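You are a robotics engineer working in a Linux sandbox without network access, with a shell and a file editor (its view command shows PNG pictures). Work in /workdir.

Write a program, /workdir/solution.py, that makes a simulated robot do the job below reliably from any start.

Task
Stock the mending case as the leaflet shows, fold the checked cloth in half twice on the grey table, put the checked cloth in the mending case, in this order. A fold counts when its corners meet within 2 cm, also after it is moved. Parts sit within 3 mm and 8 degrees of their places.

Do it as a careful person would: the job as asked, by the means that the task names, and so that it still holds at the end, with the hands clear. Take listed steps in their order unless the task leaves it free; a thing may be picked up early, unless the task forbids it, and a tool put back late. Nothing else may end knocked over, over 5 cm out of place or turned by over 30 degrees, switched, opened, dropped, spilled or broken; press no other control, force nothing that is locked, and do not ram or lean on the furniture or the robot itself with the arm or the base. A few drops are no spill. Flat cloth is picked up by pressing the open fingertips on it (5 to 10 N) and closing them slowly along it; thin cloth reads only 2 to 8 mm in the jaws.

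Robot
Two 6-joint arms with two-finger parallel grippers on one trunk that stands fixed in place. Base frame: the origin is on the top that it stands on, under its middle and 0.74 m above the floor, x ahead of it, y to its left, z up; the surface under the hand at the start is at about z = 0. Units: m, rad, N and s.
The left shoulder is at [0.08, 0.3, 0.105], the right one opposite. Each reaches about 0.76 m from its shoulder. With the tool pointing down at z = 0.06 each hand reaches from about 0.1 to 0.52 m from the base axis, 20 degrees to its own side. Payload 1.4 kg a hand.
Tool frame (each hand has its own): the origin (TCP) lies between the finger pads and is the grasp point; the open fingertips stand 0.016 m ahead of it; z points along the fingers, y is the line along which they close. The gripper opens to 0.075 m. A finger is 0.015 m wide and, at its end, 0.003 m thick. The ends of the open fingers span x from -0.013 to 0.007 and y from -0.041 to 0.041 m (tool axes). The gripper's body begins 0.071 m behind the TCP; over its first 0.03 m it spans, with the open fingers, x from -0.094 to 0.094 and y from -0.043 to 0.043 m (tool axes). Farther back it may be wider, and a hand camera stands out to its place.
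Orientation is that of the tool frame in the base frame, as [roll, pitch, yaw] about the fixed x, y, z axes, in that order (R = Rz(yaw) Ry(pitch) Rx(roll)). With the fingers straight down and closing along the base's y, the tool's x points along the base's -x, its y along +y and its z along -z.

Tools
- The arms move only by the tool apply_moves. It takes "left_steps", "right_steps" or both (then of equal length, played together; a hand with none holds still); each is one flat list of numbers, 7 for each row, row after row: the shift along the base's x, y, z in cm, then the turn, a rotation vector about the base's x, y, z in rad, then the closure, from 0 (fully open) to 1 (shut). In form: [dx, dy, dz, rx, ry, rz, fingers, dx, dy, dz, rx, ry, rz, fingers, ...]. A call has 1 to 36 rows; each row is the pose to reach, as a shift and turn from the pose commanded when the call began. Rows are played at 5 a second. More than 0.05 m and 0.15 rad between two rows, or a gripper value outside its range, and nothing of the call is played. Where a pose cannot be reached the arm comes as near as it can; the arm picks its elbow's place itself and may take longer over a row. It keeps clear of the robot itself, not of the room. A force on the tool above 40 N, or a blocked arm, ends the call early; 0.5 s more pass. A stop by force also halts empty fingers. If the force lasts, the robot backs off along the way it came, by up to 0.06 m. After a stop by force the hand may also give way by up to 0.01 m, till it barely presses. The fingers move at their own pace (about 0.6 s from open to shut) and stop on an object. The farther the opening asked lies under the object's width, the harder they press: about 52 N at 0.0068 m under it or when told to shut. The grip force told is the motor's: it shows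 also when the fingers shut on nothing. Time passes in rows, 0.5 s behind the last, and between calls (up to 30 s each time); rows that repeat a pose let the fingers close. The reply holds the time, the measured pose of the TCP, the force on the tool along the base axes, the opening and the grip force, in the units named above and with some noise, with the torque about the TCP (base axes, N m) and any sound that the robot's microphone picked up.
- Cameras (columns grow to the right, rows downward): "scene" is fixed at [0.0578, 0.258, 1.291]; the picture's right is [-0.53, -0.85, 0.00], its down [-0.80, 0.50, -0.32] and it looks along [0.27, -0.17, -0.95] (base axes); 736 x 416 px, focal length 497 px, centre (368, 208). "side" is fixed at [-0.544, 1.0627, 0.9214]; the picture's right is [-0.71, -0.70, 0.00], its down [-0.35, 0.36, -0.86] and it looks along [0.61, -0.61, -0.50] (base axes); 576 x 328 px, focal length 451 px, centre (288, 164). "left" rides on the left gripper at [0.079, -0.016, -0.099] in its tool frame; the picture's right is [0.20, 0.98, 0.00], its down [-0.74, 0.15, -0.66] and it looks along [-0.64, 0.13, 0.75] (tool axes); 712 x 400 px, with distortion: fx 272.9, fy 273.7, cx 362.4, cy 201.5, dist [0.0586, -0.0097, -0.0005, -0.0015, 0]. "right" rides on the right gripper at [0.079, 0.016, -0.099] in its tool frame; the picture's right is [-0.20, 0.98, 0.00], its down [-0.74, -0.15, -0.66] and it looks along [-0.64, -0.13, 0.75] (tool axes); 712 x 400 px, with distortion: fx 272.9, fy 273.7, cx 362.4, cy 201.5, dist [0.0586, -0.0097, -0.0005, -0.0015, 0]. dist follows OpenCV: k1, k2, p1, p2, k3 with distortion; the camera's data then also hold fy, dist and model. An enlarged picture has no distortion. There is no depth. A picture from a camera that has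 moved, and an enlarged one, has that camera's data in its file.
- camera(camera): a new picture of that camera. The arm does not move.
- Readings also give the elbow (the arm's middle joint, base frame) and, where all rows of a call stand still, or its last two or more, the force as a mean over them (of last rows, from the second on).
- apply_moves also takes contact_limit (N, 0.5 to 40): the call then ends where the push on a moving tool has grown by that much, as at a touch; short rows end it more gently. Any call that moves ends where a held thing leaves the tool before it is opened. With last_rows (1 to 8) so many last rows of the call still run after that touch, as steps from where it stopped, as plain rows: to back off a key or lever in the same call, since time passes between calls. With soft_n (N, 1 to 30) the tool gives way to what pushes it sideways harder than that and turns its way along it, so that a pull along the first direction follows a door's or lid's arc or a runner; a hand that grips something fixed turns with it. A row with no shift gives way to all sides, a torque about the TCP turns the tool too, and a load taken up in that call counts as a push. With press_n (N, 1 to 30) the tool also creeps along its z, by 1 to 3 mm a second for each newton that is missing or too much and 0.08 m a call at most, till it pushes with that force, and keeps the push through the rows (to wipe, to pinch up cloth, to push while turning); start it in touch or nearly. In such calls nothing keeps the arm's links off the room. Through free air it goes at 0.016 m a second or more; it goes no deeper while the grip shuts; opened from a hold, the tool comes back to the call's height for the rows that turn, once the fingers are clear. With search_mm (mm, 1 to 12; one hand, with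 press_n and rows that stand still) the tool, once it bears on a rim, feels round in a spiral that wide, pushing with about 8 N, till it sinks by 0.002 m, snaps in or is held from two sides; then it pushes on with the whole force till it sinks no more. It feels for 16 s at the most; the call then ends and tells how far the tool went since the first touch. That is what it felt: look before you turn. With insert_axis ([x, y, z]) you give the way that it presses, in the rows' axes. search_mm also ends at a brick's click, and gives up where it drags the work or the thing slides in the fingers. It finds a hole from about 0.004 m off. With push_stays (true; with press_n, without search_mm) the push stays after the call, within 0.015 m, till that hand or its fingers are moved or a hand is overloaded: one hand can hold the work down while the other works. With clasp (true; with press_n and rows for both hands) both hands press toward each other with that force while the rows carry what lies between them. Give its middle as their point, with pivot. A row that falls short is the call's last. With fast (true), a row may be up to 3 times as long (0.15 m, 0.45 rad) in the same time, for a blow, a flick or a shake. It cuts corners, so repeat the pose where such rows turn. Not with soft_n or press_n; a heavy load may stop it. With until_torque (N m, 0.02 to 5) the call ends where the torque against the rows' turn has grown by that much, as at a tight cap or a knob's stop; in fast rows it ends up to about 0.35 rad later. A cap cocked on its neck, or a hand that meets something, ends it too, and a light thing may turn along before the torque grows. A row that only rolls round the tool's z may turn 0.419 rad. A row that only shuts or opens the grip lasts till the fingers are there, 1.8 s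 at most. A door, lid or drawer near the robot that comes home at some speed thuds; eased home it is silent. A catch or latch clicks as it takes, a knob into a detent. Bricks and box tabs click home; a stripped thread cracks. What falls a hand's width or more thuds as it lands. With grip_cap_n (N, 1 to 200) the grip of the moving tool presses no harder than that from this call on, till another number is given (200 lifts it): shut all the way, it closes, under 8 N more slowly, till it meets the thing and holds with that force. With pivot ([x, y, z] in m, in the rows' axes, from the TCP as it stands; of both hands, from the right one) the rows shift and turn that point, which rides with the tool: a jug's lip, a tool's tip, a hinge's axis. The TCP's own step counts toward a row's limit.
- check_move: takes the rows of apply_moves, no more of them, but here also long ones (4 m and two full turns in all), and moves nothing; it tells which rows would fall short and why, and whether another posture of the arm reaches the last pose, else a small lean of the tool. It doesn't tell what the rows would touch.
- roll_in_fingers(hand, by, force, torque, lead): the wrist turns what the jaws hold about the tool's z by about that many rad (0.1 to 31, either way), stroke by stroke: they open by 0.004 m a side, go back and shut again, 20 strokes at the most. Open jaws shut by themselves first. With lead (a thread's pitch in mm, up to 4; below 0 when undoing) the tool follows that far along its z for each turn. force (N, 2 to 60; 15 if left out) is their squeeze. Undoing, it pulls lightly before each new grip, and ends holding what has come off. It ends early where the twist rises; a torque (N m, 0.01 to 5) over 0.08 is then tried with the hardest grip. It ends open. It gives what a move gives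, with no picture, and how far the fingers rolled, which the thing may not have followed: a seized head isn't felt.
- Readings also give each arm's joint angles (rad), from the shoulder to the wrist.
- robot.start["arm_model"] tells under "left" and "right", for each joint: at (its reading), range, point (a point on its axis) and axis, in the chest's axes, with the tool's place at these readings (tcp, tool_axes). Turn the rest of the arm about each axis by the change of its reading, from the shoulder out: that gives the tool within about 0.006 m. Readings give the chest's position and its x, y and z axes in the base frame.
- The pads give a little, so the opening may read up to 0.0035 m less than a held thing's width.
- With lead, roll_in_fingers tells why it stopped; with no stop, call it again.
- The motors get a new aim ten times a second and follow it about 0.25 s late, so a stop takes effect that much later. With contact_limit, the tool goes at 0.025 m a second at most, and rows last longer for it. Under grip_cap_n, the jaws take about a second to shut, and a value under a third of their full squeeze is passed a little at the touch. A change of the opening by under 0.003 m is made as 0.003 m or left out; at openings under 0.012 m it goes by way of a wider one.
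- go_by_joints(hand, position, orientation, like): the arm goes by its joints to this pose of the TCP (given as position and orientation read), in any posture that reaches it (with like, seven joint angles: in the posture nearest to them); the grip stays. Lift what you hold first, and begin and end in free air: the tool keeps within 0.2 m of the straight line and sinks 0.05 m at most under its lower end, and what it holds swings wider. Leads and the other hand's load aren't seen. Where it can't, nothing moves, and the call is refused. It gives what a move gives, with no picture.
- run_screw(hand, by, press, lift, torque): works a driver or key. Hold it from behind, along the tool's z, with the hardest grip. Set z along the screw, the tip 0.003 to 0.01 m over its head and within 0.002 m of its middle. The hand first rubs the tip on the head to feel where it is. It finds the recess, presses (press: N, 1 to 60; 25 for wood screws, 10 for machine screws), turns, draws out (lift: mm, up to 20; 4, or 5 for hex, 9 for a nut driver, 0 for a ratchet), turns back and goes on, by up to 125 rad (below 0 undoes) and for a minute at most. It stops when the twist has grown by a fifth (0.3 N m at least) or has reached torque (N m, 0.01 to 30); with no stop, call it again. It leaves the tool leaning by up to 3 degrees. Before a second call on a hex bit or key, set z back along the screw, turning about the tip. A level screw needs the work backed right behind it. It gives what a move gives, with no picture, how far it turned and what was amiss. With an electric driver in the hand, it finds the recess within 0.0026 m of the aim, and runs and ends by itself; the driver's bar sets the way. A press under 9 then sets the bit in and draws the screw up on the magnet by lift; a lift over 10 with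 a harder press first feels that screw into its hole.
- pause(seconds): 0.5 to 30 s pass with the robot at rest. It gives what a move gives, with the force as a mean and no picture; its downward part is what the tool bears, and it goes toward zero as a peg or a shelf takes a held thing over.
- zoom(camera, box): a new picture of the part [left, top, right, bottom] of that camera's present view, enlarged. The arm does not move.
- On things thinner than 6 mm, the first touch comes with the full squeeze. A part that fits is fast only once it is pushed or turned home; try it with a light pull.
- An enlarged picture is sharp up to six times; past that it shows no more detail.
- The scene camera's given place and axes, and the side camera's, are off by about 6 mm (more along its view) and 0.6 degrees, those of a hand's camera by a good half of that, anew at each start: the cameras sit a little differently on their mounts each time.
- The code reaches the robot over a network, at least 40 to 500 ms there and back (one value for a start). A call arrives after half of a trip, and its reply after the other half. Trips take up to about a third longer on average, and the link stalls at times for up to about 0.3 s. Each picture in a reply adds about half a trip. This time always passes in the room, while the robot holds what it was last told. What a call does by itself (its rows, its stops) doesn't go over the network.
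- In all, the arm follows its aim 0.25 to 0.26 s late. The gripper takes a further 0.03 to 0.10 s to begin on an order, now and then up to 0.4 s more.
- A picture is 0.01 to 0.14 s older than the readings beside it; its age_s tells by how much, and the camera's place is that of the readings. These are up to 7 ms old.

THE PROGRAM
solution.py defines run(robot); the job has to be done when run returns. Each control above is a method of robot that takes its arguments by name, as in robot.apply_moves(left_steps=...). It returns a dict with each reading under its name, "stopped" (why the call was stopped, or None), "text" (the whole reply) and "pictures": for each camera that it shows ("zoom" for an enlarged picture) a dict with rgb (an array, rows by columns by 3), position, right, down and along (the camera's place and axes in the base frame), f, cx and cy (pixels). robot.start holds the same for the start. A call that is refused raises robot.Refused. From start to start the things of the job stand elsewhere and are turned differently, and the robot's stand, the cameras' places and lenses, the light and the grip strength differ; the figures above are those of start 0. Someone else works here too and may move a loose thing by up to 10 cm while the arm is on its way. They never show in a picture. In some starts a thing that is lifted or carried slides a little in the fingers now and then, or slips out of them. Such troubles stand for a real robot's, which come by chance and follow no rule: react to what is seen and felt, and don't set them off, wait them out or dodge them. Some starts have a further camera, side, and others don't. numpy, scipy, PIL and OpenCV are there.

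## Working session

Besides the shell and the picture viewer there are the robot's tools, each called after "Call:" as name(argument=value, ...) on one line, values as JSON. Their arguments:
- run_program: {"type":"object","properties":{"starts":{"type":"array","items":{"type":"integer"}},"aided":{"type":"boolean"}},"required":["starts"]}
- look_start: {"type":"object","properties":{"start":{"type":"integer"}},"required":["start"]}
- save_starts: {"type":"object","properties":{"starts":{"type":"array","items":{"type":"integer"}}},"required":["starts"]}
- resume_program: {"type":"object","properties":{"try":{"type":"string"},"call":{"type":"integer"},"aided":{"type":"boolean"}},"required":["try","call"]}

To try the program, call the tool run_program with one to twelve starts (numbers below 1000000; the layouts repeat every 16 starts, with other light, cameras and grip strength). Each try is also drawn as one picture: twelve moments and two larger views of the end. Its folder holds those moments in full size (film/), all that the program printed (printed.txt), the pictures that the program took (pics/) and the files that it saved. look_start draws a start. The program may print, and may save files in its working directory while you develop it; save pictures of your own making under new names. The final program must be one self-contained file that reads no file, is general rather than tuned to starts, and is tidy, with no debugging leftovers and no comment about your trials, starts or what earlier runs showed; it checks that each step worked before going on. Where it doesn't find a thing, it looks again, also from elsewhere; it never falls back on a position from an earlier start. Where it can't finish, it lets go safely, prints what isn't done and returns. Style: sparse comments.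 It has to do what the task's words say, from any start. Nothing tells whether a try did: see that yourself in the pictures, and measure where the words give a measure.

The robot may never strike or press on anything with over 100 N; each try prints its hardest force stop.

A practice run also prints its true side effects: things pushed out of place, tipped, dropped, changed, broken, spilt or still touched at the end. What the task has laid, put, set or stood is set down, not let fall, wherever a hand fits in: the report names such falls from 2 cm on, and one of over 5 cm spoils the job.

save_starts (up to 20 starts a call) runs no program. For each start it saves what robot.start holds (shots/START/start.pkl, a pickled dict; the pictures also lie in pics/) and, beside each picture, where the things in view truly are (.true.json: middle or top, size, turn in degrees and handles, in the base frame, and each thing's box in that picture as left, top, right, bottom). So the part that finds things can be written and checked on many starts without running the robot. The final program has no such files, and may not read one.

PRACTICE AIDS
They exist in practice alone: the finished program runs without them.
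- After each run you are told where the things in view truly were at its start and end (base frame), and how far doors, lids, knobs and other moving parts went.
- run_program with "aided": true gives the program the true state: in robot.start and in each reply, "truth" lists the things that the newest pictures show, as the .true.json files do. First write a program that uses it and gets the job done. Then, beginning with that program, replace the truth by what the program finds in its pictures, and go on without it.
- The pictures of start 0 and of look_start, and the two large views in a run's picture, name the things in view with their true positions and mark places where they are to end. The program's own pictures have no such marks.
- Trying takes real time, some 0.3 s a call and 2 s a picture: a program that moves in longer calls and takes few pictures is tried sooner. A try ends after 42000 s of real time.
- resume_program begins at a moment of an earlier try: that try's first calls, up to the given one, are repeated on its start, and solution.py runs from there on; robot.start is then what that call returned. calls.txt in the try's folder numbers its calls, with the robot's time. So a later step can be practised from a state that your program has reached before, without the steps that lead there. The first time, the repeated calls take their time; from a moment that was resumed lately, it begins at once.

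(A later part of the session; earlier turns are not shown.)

Call:
run_program(starts=[0,2,6,9,13,29,45,61,77,93,109,125], aided=true)

```text
start 0: the program ran to its end; ended at 419 s after 213 calls; force stops 0; side effects: none; picture: runs/164_start0/film.png
truly, at the start (base frame, m): cotton spool middle [0.608, -0.289, 0.017], turned -85.0 degrees; cotton spool middle [0.57, -0.341, 0.017], turned -99.0 degrees; cotton spool middle [0.171, -0.197, 0.017], turned 55.0 degrees; cotton spool middle [0.337, -0.315, 0.017], turned 88.0 degrees; cotton spool middle [0.617, -0.213, 0.017], turned -111.0 degrees; pin pot middle [0.293, -0.381, 0.013], turned 149.0 degrees; thimble middle [0.333, -0.47, 0.011], turned -112.0 degrees; needle tube middle [0.398, -0.299, 0.031], turned 33.0 degrees; tape measure middle [0.475, -0.467, 0.008], turned -158.0 degrees; checked cloth middle [0.386, 0.232, 0.001], its own corners [[0.227, 0.417, 0.002], [0.205, 0.084, 0.001], [0.536, 0.055, 0.001], [0.559, 0.388, 0.001]], 100% lying open; grey table top [0.348, 0.08, 0.0], turned -90.0 degrees; mending case top [0.441, -0.142, 0.005], turned -90.0 degrees; mending case middle [0.398, -0.142, 0.017], turned -90.0 degrees; mending kit leaflet middle [0.647, 0.203, 0.143], turned -90.0 degrees
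truly, at the end (base frame, m): cotton spool middle [0.608, -0.289, 0.017], turned -85.0 degrees; cotton spool middle [0.57, -0.341, 0.017], turned -99.0 degrees; cotton spool middle [0.171, -0.197, 0.017], turned 55.0 degrees; cotton spool middle [0.337, -0.315, 0.017], turned 88.0 degrees; cotton spool middle [0.617, -0.213, 0.017], turned -111.0 degrees; pin pot middle [0.293, -0.381, 0.013], turned 149.0 degrees; needle tube middle [0.398, -0.299, 0.031], turned 33.0 degrees; tape measure middle [0.475, -0.467, 0.008], turned -158.0 degrees; checked cloth middle [0.339, 0.174, 0.005], its own corners [[0.271, 0.087, 0.01], [0.281, 0.084, 0.001], [0.275, 0.086, 0.001], [0.263, 0.085, 0.008]], 27% lying open; grey table top [0.348, 0.08, 0.0], turned -90.0 degrees; mending case top [0.441, -0.142, 0.005], turned -90.0 degrees; mending case middle [0.398, -0.142, 0.017], turned -90.0 degrees; mending kit leaflet middle [0.647, 0.203, 0.143], turned -90.0 degrees

start 2: the program ran to its end; ended at 271 s after 184 calls; force stops 0; side effects: none; picture: runs/164_start2/film.png
truly, at the start (base frame, m): cotton spool middle [0.306, -0.59, 0.017], turned 42.0 degrees; cotton spool middle [0.118, -0.582, 0.017], turned -128.0 degrees; cotton spool middle [0.396, -0.587, 0.017], turned -150.0 degrees; cotton spool middle [-0.015, -0.398, 0.017], turned 23.0 degrees; cotton spool middle [0.114, -0.524, 0.017], turned 66.0 degrees; pin pot middle [0.403, -0.642, 0.013], turned 72.0 degrees; thimble middle [0.24, -0.616, 0.011], turned 137.0 degrees; needle tube middle [0.537, -0.478, 0.031], turned -17.0 degrees; tape measure middle [0.127, -0.659, 0.008], turned 171.0 degrees; checked cloth middle [0.277, -0.04, 0.001], its own corners [[0.059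, 0.07, 0.002], [0.166, -0.246, 0.001], [0.483, -0.146, 0.001], [0.377, 0.17, 0.001]], 100% lying open; grey table top [0.298, -0.17, 0.0], turned -90.0 degrees; mending case top [0.391, -0.392, 0.005], turned -90.0 degrees; mending case middle [0.348, -0.392, 0.017], turned -90.0 degrees; mending kit leaflet middle [0.613, -0.023, 0.143], turned -88.0 degrees
truly, at the end (base frame, m): cotton spool middle [0.306, -0.59, 0.017], turned 42.0 degrees; cotton spool middle [0.118, -0.582, 0.017], turned -128.0 degrees; cotton spool middle [0.396, -0.587, 0.017], turned -150.0 degrees; cotton spool middle [-0.015, -0.398, 0.017], turned 23.0 degrees; cotton spool middle [0.114, -0.524, 0.017], turned 66.0 degrees; pin pot middle [0.403, -0.642, 0.013], turned 72.0 degrees; thimble middle [0.24, -0.616, 0.011], turned 137.0 degrees; needle tube middle [0.537, -0.478, 0.031], turned -17.0 degrees; tape measure middle [0.127, -0.659, 0.008], turned 171.0 degrees; checked cloth middle [0.339, 0.015, 0.005], its own corners [[0.273, -0.072, 0.013], [0.273, -0.073, 0.001], [0.265, -0.072, 0.001], [0.27, -0.073, 0.012]], 28% lying open; grey table top [0.298, -0.17, 0.0], turned -90.0 degrees; mending case top [0.391, -0.392, 0.005], turned -90.0 degrees; mending case middle [0.348, -0.392, 0.017], turned -90.0 degrees; mending kit leaflet middle [0.613, -0.023, 0.143], turned -88.0 degrees

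start 6: the program ran to its end; ended at 346 s after 237 calls; force stops 0; side effects: none; picture: runs/164_start6/film.png
truly, at the start (base frame, m): cotton spool middle [0.381, -0.362, 0.017], turned -148.0 degrees; cotton spool middle [0.199, -0.219, 0.017], turned 176.0 degrees; cotton spool middle [0.358, -0.48, 0.017], turned -150.0 degrees; cotton spool middle [0.137, -0.377, 0.017], turned 28.0 degrees; cotton spool middle [0.444, -0.449, 0.017], turned 179.0 degrees; pin pot middle [0.237, -0.303, 0.013], turned 19.0 degrees; thimble middle [0.129, -0.243, 0.011], turned -41.0 degrees; needle tube middle [0.496, -0.3, 0.031], turned -67.0 degrees; tape measure middle [0.555, -0.318, 0.008], turned -37.0 degrees; checked cloth middle [0.4, 0.235, 0.001], its own corners [[0.222, 0.401, 0.002], [0.237, 0.067, 0.001], [0.569, 0.076, 0.001], [0.554, 0.409, 0.001]], 100% lying open; grey table top [0.348, 0.08, 0.0], turned -90.0 degrees; mending case top [0.441, -0.142, 0.005], turned -90.0 degrees; mending case middle [0.398, -0.142, 0.017], turned -90.0 degrees; mending kit leaflet middle [0.666, 0.253, 0.143], turned -89.0 degrees
truly, at the end (base frame, m): cotton spool middle [0.381, -0.362, 0.017], turned -148.0 degrees; cotton spool middle [0.199, -0.219, 0.017], turned 176.0 degrees; cotton spool middle [0.358, -0.48, 0.017], turned -150.0 degrees; cotton spool middle [0.137, -0.377, 0.017], turned 28.0 degrees; pin pot middle [0.237, -0.303, 0.013], turned 19.0 degrees; thimble middle [0.129, -0.243, 0.011], turned -41.0 degrees; needle tube middle [0.496, -0.3, 0.031], turned -67.0 degrees; tape measure middle [0.555, -0.318, 0.008], turned -37.0 degrees; checked cloth middle [0.351, 0.171, 0.005], its own corners [[0.293, 0.075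, 0.01], [0.293, 0.078, 0.001], [0.287, 0.082, 0.001], [0.282, 0.077, 0.007]], 28% lying open; grey table top [0.348, 0.08, 0.0], turned -90.0 degrees; mending case top [0.441, -0.142, 0.005], turned -90.0 degrees; mending case middle [0.398, -0.142, 0.017], turned -90.0 degrees

start 9: the program ran to its end; ended at 322 s after 184 calls; force stops 0; side effects: none; picture: runs/164_start9/film.png
truly, at the start (base frame, m): cotton spool middle [0.367, -0.557, 0.017], turned -92.0 degrees; cotton spool middle [0.422, -0.606, 0.017], turned 103.0 degrees; cotton spool middle [0.454, -0.67, 0.017], turned 170.0 degrees; cotton spool middle [0.14, -0.508, 0.017], turned 2.0 degrees; cotton spool middle [0.188, -0.489, 0.017], turned 12.0 degrees; pin pot middle [0.661, -0.443, 0.013], turned 84.0 degrees; thimble middle [0.395, -0.515, 0.011], turned 91.0 degrees; needle tube middle [0.45, -0.559, 0.031], turned -173.0 degrees; tape measure middle [0.298, -0.525, 0.008], turned -175.0 degrees; checked cloth middle [0.336, 0.042, 0.001], its own corners [[0.105, 0.118, 0.002], [0.256, -0.179, 0.001], [0.555, -0.034, 0.001], [0.404, 0.264, 0.001]], 100% lying open; grey table top [0.348, -0.12, 0.0], turned -90.0 degrees; mending case top [0.441, -0.342, 0.005], turned -90.0 degrees; mending kit leaflet middle [0.66, 0.069, 0.143], turned -92.0 degrees; mending case middle [0.398, -0.342, 0.017], turned -90.0 degrees
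truly, at the end (base frame, m): cotton spool middle [0.367, -0.557, 0.017], turned -92.0 degrees; cotton spool middle [0.422, -0.606, 0.017], turned 103.0 degrees; cotton spool middle [0.454, -0.67, 0.017], turned 170.0 degrees; cotton spool middle [0.14, -0.508, 0.017], turned 2.0 degrees; cotton spool middle [0.188, -0.489, 0.017], turned 12.0 degrees; pin pot middle [0.661, -0.443, 0.013], turned 84.0 degrees; thimble middle [0.395, -0.515, 0.011], turned 91.0 degrees; needle tube middle [0.45, -0.559, 0.031], turned -173.0 degrees; tape measure middle [0.298, -0.525, 0.008], turned -175.0 degrees; checked cloth middle [0.342, 0.067, 0.004], its own corners [[0.287, -0.028, 0.012], [0.282, -0.025, 0.001], [0.275, -0.023, 0.001], [0.275, -0.022, 0.009]], 28% lying open; grey table top [0.348, -0.12, 0.0], turned -90.0 degrees; mending case top [0.441, -0.342, 0.005], turned -90.0 degrees; mending case middle [0.398, -0.342, 0.017], turned -90.0 degrees; mending kit leaflet middle [0.66, 0.069, 0.143], turned -92.0 degrees

start 13: the program ran to its end; ended at 306 s after 191 calls; force stops 0; side effects: none; picture: runs/164_start13/film.png
truly, at the start (base frame, m): cotton spool middle [0.056, -0.473, 0.017], turned -27.0 degrees; cotton spool middle [0.288, -0.62, 0.017], turned 107.0 degrees; cotton spool middle [0.468, -0.498, 0.017], turned 150.0 degrees; cotton spool middle [0.14, -0.47, 0.017], turned 128.0 degrees; cotton spool middle [0.198, -0.545, 0.017], turned -156.0 degrees; pin pot middle [0.396, -0.567, 0.013], turned 113.0 degrees; thimble middle [0.585, -0.343, 0.011], turned 150.0 degrees; needle tube middle [0.487, -0.581, 0.031], turned -117.0 degrees; tape measure middle [0.256, -0.475, 0.008], turned 70.0 degrees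; checked cloth middle [0.334, 0.066, 0.001], its own corners [[0.168, 0.244, 0.002], [0.159, -0.089, 0.001], [0.491, -0.105, 0.001], [0.5, 0.229, 0.001]], 100% lying open; grey table top [0.298, -0.07, 0.0], turned -90.0 degrees; mending case top [0.391, -0.292, 0.005], turned -90.0 degrees; mending kit leaflet middle [0.613, 0.055, 0.143], turned -87.0 degrees
truly, at the end (base frame, m): cotton spool middle [0.056, -0.473, 0.017], turned -27.0 degrees; cotton spool middle [0.288, -0.62, 0.017], turned 107.0 degrees; cotton spool middle [0.468, -0.498, 0.017], turned 150.0 degrees; cotton spool middle [0.198, -0.545, 0.017], turned -156.0 degrees; pin pot middle [0.396, -0.567, 0.013], turned 113.0 degrees; thimble middle [0.585, -0.343, 0.011], turned 150.0 degrees; needle tube middle [0.487, -0.581, 0.031], turned -117.0 degrees; tape measure middle [0.256, -0.475, 0.008], turned 70.0 degrees; checked cloth middle [0.336, 0.088, 0.004], its own corners [[0.27, 0.001, 0.014], [0.269, 0.001, 0.001], [0.266, -0.002, 0.002], [0.264, 0.001, 0.01]], 28% lying open; grey table top [0.298, -0.07, 0.0], turned -90.0 degrees; mending case top [0.391, -0.292, 0.005], turned -90.0 degrees; mending case middle [0.348, -0.292, 0.017], turned -90.0 degrees; mending kit leaflet middle [0.613, 0.055, 0.143], turned -87.0 degrees

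start 29: the program ran to its end; ended at 288 s after 186 calls; force stops 0; side effects: none; picture: runs/164_start29/film.png
truly, at the start (base frame, m): cotton spool middle [0.056, -0.473, 0.017], turned -27.0 degrees; cotton spool middle [0.288, -0.62, 0.017], turned 107.0 degrees; cotton spool middle [0.468, -0.498, 0.017], turned 150.0 degrees; cotton spool middle [0.14, -0.47, 0.017], turned 128.0 degrees; cotton spool middle [0.198, -0.545, 0.017], turned -156.0 degrees; pin pot middle [0.396, -0.567, 0.013], turned 113.0 degrees; thimble middle [0.585, -0.343, 0.011], turned 150.0 degrees; needle tube middle [0.487, -0.581, 0.031], turned -117.0 degrees; tape measure middle [0.256, -0.475, 0.008], turned 70.0 degrees; checked cloth middle [0.334, 0.066, 0.001], its own corners [[0.168, 0.244, 0.002], [0.159, -0.089, 0.001], [0.491, -0.105, 0.001], [0.5, 0.229, 0.001]], 100% lying open; grey table top [0.298, -0.07, 0.0], turned -90.0 degrees; mending case top [0.391, -0.292, 0.005], turned -90.0 degrees; mending kit leaflet middle [0.613, 0.055, 0.143], turned -87.0 degrees
truly, at the end (base frame, m): cotton spool middle [0.056, -0.473, 0.017], turned -27.0 degrees; cotton spool middle [0.288, -0.62, 0.017], turned 107.0 degrees; cotton spool middle [0.468, -0.498, 0.017], turned 150.0 degrees; cotton spool middle [0.14, -0.47, 0.017], turned 128.0 degrees; cotton spool middle [0.198, -0.545, 0.017], turned -156.0 degrees; pin pot middle [0.396, -0.567, 0.013], turned 113.0 degrees; thimble middle [0.585, -0.343, 0.011], turned 150.0 degrees; needle tube middle [0.487, -0.581, 0.031], turned -117.0 degrees; tape measure middle [0.256, -0.475, 0.008], turned 70.0 degrees; checked cloth middle [0.338, 0.069, 0.004], its own corners [[0.269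, -0.017, 0.017], [0.274, -0.016, 0.001], [0.265, -0.015, 0.001], [0.262, -0.011, 0.008]], 28% lying open; grey table top [0.298, -0.07, 0.0], turned -90.0 degrees; mending case top [0.391, -0.292, 0.005], turned -90.0 degrees; mending case middle [0.348, -0.292, 0.017], turned -90.0 degrees; mending kit leaflet middle [0.613, 0.055, 0.143], turned -87.0 degrees

start 45: the program ran to its end; ended at 296 s after 191 calls; force stops 0; side effects: none; picture: runs/164_start45/film.png
truly, at the start (base frame, m): cotton spool middle [0.056, -0.473, 0.017], turned -27.0 degrees; cotton spool middle [0.288, -0.62, 0.017], turned 107.0 degrees; cotton spool middle [0.468, -0.498, 0.017], turned 150.0 degrees; cotton spool middle [0.14, -0.47, 0.017], turned 128.0 degrees; cotton spool middle [0.198, -0.545, 0.017], turned -156.0 degrees; pin pot middle [0.396, -0.567, 0.013], turned 113.0 degrees; thimble middle [0.585, -0.343, 0.011], turned 150.0 degrees; needle tube middle [0.487, -0.581, 0.031], turned -117.0 degrees; tape measure middle [0.256, -0.475, 0.008], turned 70.0 degrees; checked cloth middle [0.334, 0.066, 0.001], its own corners [[0.168, 0.244, 0.002], [0.159, -0.089, 0.001], [0.491, -0.105, 0.001], [0.5, 0.229, 0.001]], 100% lying open; grey table top [0.298, -0.07, 0.0], turned -90.0 degrees; mending case top [0.391, -0.292, 0.005], turned -90.0 degrees; mending kit leaflet middle [0.613, 0.055, 0.143], turned -87.0 degrees
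truly, at the end (base frame, m): cotton spool middle [0.056, -0.473, 0.017], turned -27.0 degrees; cotton spool middle [0.288, -0.62, 0.017], turned 107.0 degrees; cotton spool middle [0.468, -0.498, 0.017], turned 150.0 degrees; pin pot middle [0.396, -0.567, 0.013], turned 113.0 degrees; thimble middle [0.585, -0.343, 0.011], turned 150.0 degrees; needle tube middle [0.487, -0.581, 0.031], turned -117.0 degrees; tape measure middle [0.256, -0.475, 0.008], turned 70.0 degrees; checked cloth middle [0.348, 0.085, 0.005], its own corners [[0.282, -0.007, 0.012], [0.282, -0.002, 0.001], [0.276, 0.002, 0.001], [0.275, -0.004, 0.007]], 28% lying open; grey table top [0.298, -0.07, 0.0], turned -90.0 degrees; mending case top [0.391, -0.292, 0.005], turned -90.0 degrees; mending case middle [0.348, -0.292, 0.017], turned -90.0 degrees; mending kit leaflet middle [0.613, 0.055, 0.143], turned -87.0 degrees

start 61: the program ran to its end; ended at 294 s after 189 calls; force stops 0; side effects: none; picture: runs/164_start61/film.png
truly, at the start (base frame, m): cotton spool middle [0.056, -0.473, 0.017], turned -27.0 degrees; cotton spool middle [0.288, -0.62, 0.017], turned 107.0 degrees; cotton spool middle [0.468, -0.498, 0.017], turned 150.0 degrees; cotton spool middle [0.14, -0.47, 0.017], turned 128.0 degrees; cotton spool middle [0.198, -0.545, 0.017], turned -156.0 degrees; pin pot middle [0.396, -0.567, 0.013], turned 113.0 degrees; thimble middle [0.585, -0.343, 0.011], turned 150.0 degrees; needle tube middle [0.487, -0.581, 0.031], turned -117.0 degrees; tape measure middle [0.256, -0.475, 0.008], turned 70.0 degrees; checked cloth middle [0.334, 0.066, 0.001], its own corners [[0.168, 0.244, 0.002], [0.159, -0.089, 0.001], [0.491, -0.105, 0.001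], [0.5, 0.229, 0.001]], 100% lying open; grey table top [0.298, -0.07, 0.0], turned -90.0 degrees; mending case top [0.391, -0.292, 0.005], turned -90.0 degrees; mending kit leaflet middle [0.613, 0.055, 0.143], turned -87.0 degrees
truly, at the end (base frame, m): cotton spool middle [0.056, -0.473, 0.017], turned -27.0 degrees; cotton spool middle [0.288, -0.62, 0.017], turned 107.0 degrees; cotton spool middle [0.468, -0.498, 0.017], turned 150.0 degrees; cotton spool middle [0.14, -0.47, 0.017], turned 128.0 degrees; cotton spool middle [0.198, -0.545, 0.017], turned -156.0 degrees; pin pot middle [0.396, -0.567, 0.013], turned 113.0 degrees; thimble middle [0.585, -0.343, 0.011], turned 150.0 degrees; needle tube middle [0.487, -0.581, 0.031], turned -117.0 degrees; tape measure middle [0.256, -0.475, 0.008], turned 70.0 degrees; checked cloth middle [0.349, 0.079, 0.005], its own corners [[0.28, -0.007, 0.013], [0.283, -0.005, 0.001], [0.28, -0.01, 0.002], [0.274, -0.008, 0.009]], 27% lying open; grey table top [0.298, -0.07, 0.0], turned -90.0 degrees; mending case top [0.391, -0.292, 0.005], turned -90.0 degrees; mending case middle [0.348, -0.292, 0.017], turned -90.0 degrees; mending kit leaflet middle [0.613, 0.055, 0.143], turned -87.0 degrees

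start 77: the program ran to its end; ended at 279 s after 188 calls; force stops 0; side effects: none; picture: runs/164_start77/film.png
truly, at the start (base frame, m): cotton spool middle [0.056, -0.473, 0.017], turned -27.0 degrees; cotton spool middle [0.288, -0.62, 0.017], turned 107.0 degrees; cotton spool middle [0.468, -0.498, 0.017], turned 150.0 degrees; cotton spool middle [0.14, -0.47, 0.017], turned 128.0 degrees; cotton spool middle [0.198, -0.545, 0.017], turned -156.0 degrees; pin pot middle [0.396, -0.567, 0.013], turned 113.0 degrees; thimble middle [0.585, -0.343, 0.011], turned 150.0 degrees; needle tube middle [0.487, -0.581, 0.031], turned -117.0 degrees; tape measure middle [0.256, -0.475, 0.008], turned 70.0 degrees; checked cloth middle [0.334, 0.066, 0.001], its own corners [[0.168, 0.244, 0.002], [0.159, -0.089, 0.001], [0.491, -0.105, 0.001], [0.5, 0.229, 0.001]], 100% lying open; grey table top [0.298, -0.07, 0.0], turned -90.0 degrees; mending case top [0.391, -0.292, 0.005], turned -90.0 degrees; mending kit leaflet middle [0.613, 0.055, 0.143], turned -87.0 degrees
truly, at the end (base frame, m): cotton spool middle [0.056, -0.473, 0.017], turned -27.0 degrees; cotton spool middle [0.288, -0.62, 0.017], turned 107.0 degrees; cotton spool middle [0.468, -0.498, 0.017], turned 150.0 degrees; cotton spool middle [0.198, -0.545, 0.017], turned -156.0 degrees; pin pot middle [0.396, -0.567, 0.013], turned 113.0 degrees; thimble middle [0.585, -0.343, 0.011], turned 150.0 degrees; needle tube middle [0.487, -0.581, 0.031], turned -117.0 degrees; tape measure middle [0.256, -0.475, 0.008], turned 70.0 degrees; checked cloth middle [0.322, 0.068, 0.005], its own corners [[0.257, -0.027, 0.011], [0.268, -0.02, 0.001], [0.262, -0.019, 0.001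], [0.246, -0.028, 0.003]], 28% lying open; grey table top [0.298, -0.07, 0.0], turned -90.0 degrees; mending case top [0.391, -0.292, 0.005], turned -90.0 degrees; mending case middle [0.348, -0.292, 0.017], turned -90.0 degrees; mending kit leaflet middle [0.613, 0.055, 0.143], turned -87.0 degrees

start 93: the program ran to its end; ended at 286 s after 192 calls; force stops 0; side effects: none; picture: runs/164_start93/film.png
truly, at the start (base frame, m): cotton spool middle [0.056, -0.473, 0.017], turned -27.0 degrees; cotton spool middle [0.288, -0.62, 0.017], turned 107.0 degrees; cotton spool middle [0.468, -0.498, 0.017], turned 150.0 degrees; cotton spool middle [0.14, -0.47, 0.017], turned 128.0 degrees; cotton spool middle [0.198, -0.545, 0.017], turned -156.0 degrees; pin pot middle [0.396, -0.567, 0.013], turned 113.0 degrees; thimble middle [0.585, -0.343, 0.011], turned 150.0 degrees; needle tube middle [0.487, -0.581, 0.031], turned -117.0 degrees; tape measure middle [0.256, -0.475, 0.008], turned 70.0 degrees; checked cloth middle [0.334, 0.066, 0.001], its own corners [[0.168, 0.244, 0.002], [0.159, -0.089, 0.001], [0.491, -0.105, 0.001], [0.5, 0.229, 0.001]], 100% lying open; grey table top [0.298, -0.07, 0.0], turned -90.0 degrees; mending case top [0.391, -0.292, 0.005], turned -90.0 degrees; mending kit leaflet middle [0.613, 0.055, 0.143], turned -87.0 degrees
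truly, at the end (base frame, m): cotton spool middle [0.056, -0.473, 0.017], turned -27.0 degrees; cotton spool middle [0.288, -0.62, 0.017], turned 107.0 degrees; cotton spool middle [0.468, -0.498, 0.017], turned 150.0 degrees; cotton spool middle [0.14, -0.47, 0.017], turned 128.0 degrees; cotton spool middle [0.198, -0.545, 0.017], turned -156.0 degrees; pin pot middle [0.396, -0.567, 0.013], turned 113.0 degrees; thimble middle [0.585, -0.343, 0.011], turned 150.0 degrees; needle tube middle [0.487, -0.581, 0.031], turned -117.0 degrees; tape measure middle [0.256, -0.475, 0.008], turned 70.0 degrees; checked cloth middle [0.338, 0.078, 0.005], its own corners [[0.268, -0.01, 0.012], [0.276, -0.01, 0.001], [0.27, -0.014, 0.002], [0.267, -0.013, 0.01]], 28% lying open; grey table top [0.298, -0.07, 0.0], turned -90.0 degrees; mending case top [0.391, -0.292, 0.005], turned -90.0 degrees; mending case middle [0.348, -0.292, 0.017], turned -90.0 degrees; mending kit leaflet middle [0.613, 0.055, 0.143], turned -87.0 degrees

start 109: the program ran to its end; ended at 279 s after 188 calls; force stops 0; side effects: none; picture: runs/164_start109/film.png
truly, at the start (base frame, m): cotton spool middle [0.056, -0.473, 0.017], turned -27.0 degrees; cotton spool middle [0.288, -0.62, 0.017], turned 107.0 degrees; cotton spool middle [0.468, -0.498, 0.017], turned 150.0 degrees; cotton spool middle [0.14, -0.47, 0.017], turned 128.0 degrees; cotton spool middle [0.198, -0.545, 0.017], turned -156.0 degrees; pin pot middle [0.396, -0.567, 0.013], turned 113.0 degrees; thimble middle [0.585, -0.343, 0.011], turned 150.0 degrees; needle tube middle [0.487, -0.581, 0.031], turned -117.0 degrees; tape measure middle [0.256, -0.475, 0.008], turned 70.0 degrees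; checked cloth middle [0.334, 0.066, 0.001], its own corners [[0.168, 0.244, 0.002], [0.159, -0.089, 0.001], [0.491, -0.105, 0.001], [0.5, 0.229, 0.001]], 100% lying open; grey table top [0.298, -0.07, 0.0], turned -90.0 degrees; mending case top [0.391, -0.292, 0.005], turned -90.0 degrees; mending kit leaflet middle [0.613, 0.055, 0.143], turned -87.0 degrees
truly, at the end (base frame, m): cotton spool middle [0.056, -0.473, 0.017], turned -27.0 degrees; cotton spool middle [0.288, -0.62, 0.017], turned 107.0 degrees; cotton spool middle [0.468, -0.498, 0.017], turned 150.0 degrees; cotton spool middle [0.14, -0.47, 0.017], turned 128.0 degrees; cotton spool middle [0.198, -0.545, 0.017], turned -156.0 degrees; pin pot middle [0.396, -0.567, 0.013], turned 113.0 degrees; thimble middle [0.585, -0.343, 0.011], turned 150.0 degrees; needle tube middle [0.487, -0.581, 0.031], turned -117.0 degrees; tape measure middle [0.256, -0.475, 0.008], turned 70.0 degrees; checked cloth middle [0.335, 0.083, 0.005], its own corners [[0.278, -0.001, 0.012], [0.276, -0.006, 0.001], [0.272, -0.012, 0.002], [0.266, 0.001, 0.019]], 28% lying open; grey table top [0.298, -0.07, 0.0], turned -90.0 degrees; mending case top [0.391, -0.292, 0.005], turned -90.0 degrees; mending case middle [0.348, -0.292, 0.017], turned -90.0 degrees; mending kit leaflet middle [0.613, 0.055, 0.143], turned -87.0 degrees

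start 125: the program ran to its end; ended at 283 s after 195 calls; force stops 0; side effects: none; picture: runs/164_start125/film.png
truly, at the start (base frame, m): cotton spool middle [0.056, -0.473, 0.017], turned -27.0 degrees; cotton spool middle [0.288, -0.62, 0.017], turned 107.0 degrees; cotton spool middle [0.468, -0.498, 0.017], turned 150.0 degrees; cotton spool middle [0.14, -0.47, 0.017], turned 128.0 degrees; cotton spool middle [0.198, -0.545, 0.017], turned -156.0 degrees; pin pot middle [0.396, -0.567, 0.013], turned 113.0 degrees; thimble middle [0.585, -0.343, 0.011], turned 150.0 degrees; needle tube middle [0.487, -0.581, 0.031], turned -117.0 degrees; tape measure middle [0.256, -0.475, 0.008], turned 70.0 degrees; checked cloth middle [0.334, 0.066, 0.001], its own corners [[0.168, 0.244, 0.002], [0.159, -0.089, 0.001], [0.491, -0.105, 0.001], [0.5, 0.229, 0.001]], 100% lying open; grey table top [0.298, -0.07, 0.0], turned -90.0 degrees; mending case top [0.391, -0.292, 0.005], turned -90.0 degrees; mending kit leaflet middle [0.613, 0.055, 0.143], turned -87.0 degrees; mending case middle [0.348, -0.292, 0.017], turned -90.0 degrees
truly, at the end (base frame, m): cotton spool middle [0.056, -0.473, 0.017], turned -27.0 degrees; cotton spool middle [0.288, -0.62, 0.017], turned 107.0 degrees; cotton spool middle [0.468, -0.498, 0.017], turned 150.0 degrees; cotton spool middle [0.14, -0.47, 0.017], turned 128.0 degrees; cotton spool middle [0.198, -0.545, 0.017], turned -156.0 degrees; pin pot middle [0.396, -0.567, 0.013], turned 113.0 degrees; thimble middle [0.585, -0.343, 0.011], turned 150.0 degrees; needle tube middle [0.487, -0.581, 0.031], turned -117.0 degrees; tape measure middle [0.256, -0.475, 0.008], turned 70.0 degrees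; checked cloth middle [0.326, 0.081, 0.004], its own corners [[0.274, -0.01, 0.014], [0.274, -0.015, 0.001], [0.266, -0.018, 0.002], [0.265, -0.016, 0.011]], 28% lying open; grey table top [0.298, -0.07, 0.0], turned -90.0 degrees; mending case top [0.391, -0.292, 0.005], turned -90.0 degrees; mending case middle [0.348, -0.292, 0.017], turned -90.0 degrees; mending kit leaflet middle [0.613, 0.055, 0.143], turned -87.0 degrees
```

```bash
cd /workdir; python3 f14.py 164; python3 f16.py 164 | head -12; ./lg 164_start0 "TROUBLE|GAP|behind|slide" | cut -c1-160
```

```text
164/77  s 18,30 tip 14 open -2,20 -20,3 tow 10 > -6,14 -18,3 tow 4,7 > -8,-8,10 -19,-8,2 M23
164/0   s 12,27 tip 18 open -6,11 -16,14 tow 13 > -6,8 -16,5 tow 4,4 > -7,2,9 -15,0,7 M19
164/93  s 18,28 tip 14 open -2,12 -6,12 tow 14 > -2,10 -4,10 tow 2,6 > -5,2,10 -6,-1,8 M14
164/61  s 12,30 tip 16 open 4,12 -8,12 tow 16 > 2,12 -8,8 tow 6,8 > -2,0,12 -8,0,8 M13
164/29  s 19,14 tip 15 open 4,21 -4,13 tow 15 > 4,21 -5,13 tow 2,6 > 0,-2,16 -8,4,7 M17
164/13  s 12,29 tip 14 open 2,8 -4,12 tow 16 > 2,14 -4,10 tow 5,7 > 2,2,12 -4,2,8 M13
164/45  s 18,28 tip 18 open 6,14 -4,10 tow 12 > 5,10 -4,7 tow 4,4 > 3,-7,11 -4,-3,6 M15
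164/6   s 15,27 tip 18 open 5,10 -9,8 tow 11 > 5,10 -8,7 tow 5,5 > 3,-5,9 -8,-3,6 M13
164/109 s 12,12 tip 18 open 12,12 0,18 tow 18 > 5,14 -4,14 tow 4,8 > 4,8,10 -8,10,18 M22
164/125 s 12,13 tip 14 open 6,16 -2,14 tow 17 > 4,14 -4,10 tow 2,6 > 4,6,12 -5,0,10 M16
164/2   s 19,26 tip 19 open 4,15 0,14 tow 16 > 4,12 0,12 tow 7,8 > 4,0,12 1,0,11 M14
164/9   s 15,27 tip 20 open 10,15 -2,11 tow 12 > 10,11 -4,8 tow 6,8 > 8,-4,11 -4,2,8 M17
164/125 low 107 tow -6,-2 -50/-4.3 -33/2.71 -25/5.6 -20/0.19 tip 14 > 4,6,12 -5,0,10 M16
164/29  low 108 tow -4,-2 -53/-1.9 -35/2.55 -23/3.01 tip 15 > 0,-2,16 -8,4,7 M17
164/109 low 111 tow -2,0 -53/-1.9 -30/-2.3 -20/0.63 tip 18 > 4,8,10 -8,10,18 M22
164/61  low 110 tow -2,-2 -52/-2.5 -29/-3.0 -21/1.47 tip 16 > -2,0,12 -8,0,8 M13
164/0   low 102 tow -1,0 -53/-1.4 -32/-1.2 -19/-0.0 tip 18 > -7,2,9 -15,0,7 M19
164/2   low 114 tow 0,0 -50/-4.8 -30/0.19 -23/3.6 tip 19 > 4,0,12 1,0,11 M14
164/45  low 110 tow 0,0 -51/-3.5 -30/-1.0 -21/1.76 tip 18 > 3,-7,11 -4,-3,6 M15
164/6   low 98 tow 0,-2 -51/-3.8 -32/0.84 -20/0.52 tip 18 > 3,-5,9 -8,-3,6 M13
164/77  low 112 tow 0,0 -55/0.65 -36/0.99 -20/0.66 tip 14 > -8,-8,10 -19,-8,2 M23
164/13  low 114 tow 0,-1 -54/-0.6 -33/-1.3 -21/1.43 tip 14 > 2,2,12 -4,2,8 M13
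164/9   low 112 tow 1,-4 -52/-2.9 -30/-1.3 -20/0.44 tip 20 > 8,-4,11 -4,2,8 M17
164/93  low 112 tow 2,-2 -51/-3.4 -33/1.38 -17/-2.3 tip 14 > -5,2,10 -6,-1,8 M14
21 44s slide [0.3 0.1698 0. ] 0.0938 left right [0.36 0.35 0.26 0.29] [0.36 0.11 0.28 0.05] expect sheet [308. 176.] -0.01 [347. 341.] 0.92
51 103s GAP 2.9 1.9
101 206s slide [0.285 0.1348 0. ] -1.4868 left [0.4 0.11 0.17 0.09] expect sheet [242. 163.] -1.15 [172. 348.] 0.91
121 251s slide [0.285 0.1348 0. ] -0.4019 left [0.3 0.19 0.35 0.15] expect sheet [280. 139.] -1.43 [173. 347.] 0.91
145 302s GAP 3.4 2.9
147 304s NOTE behind 0.0
```

```bash
cd /workdir && cat > e.py <<'EOF'
from ed import *
f='7_cloth.py'
sub(f,"TILT, LANDING = .35, -.02\n    TOWED, HOPS = .005, 9","TILT, LANDING = .35, -.021")
sub(f,"if towed > self.TOWED and look < self.HOPS:","if towed > .009:")
sub(f,"for look in range(6):","for _ in range(6):")
sub(f,"self.go((-.052, .085, self.TILT), (-.04, .06, self.TILT), (min(onward, -.03), .035, self.TILT))","self.go((-.058, .075, self.TILT), (-.048, .055, self.TILT), (min(onward, -.036), .033, self.TILT))")
EOF
python3 e.py
python3 build.py x/full.py; cat x/full.py
```

```text
2581 lines
T.update(now=1)
```

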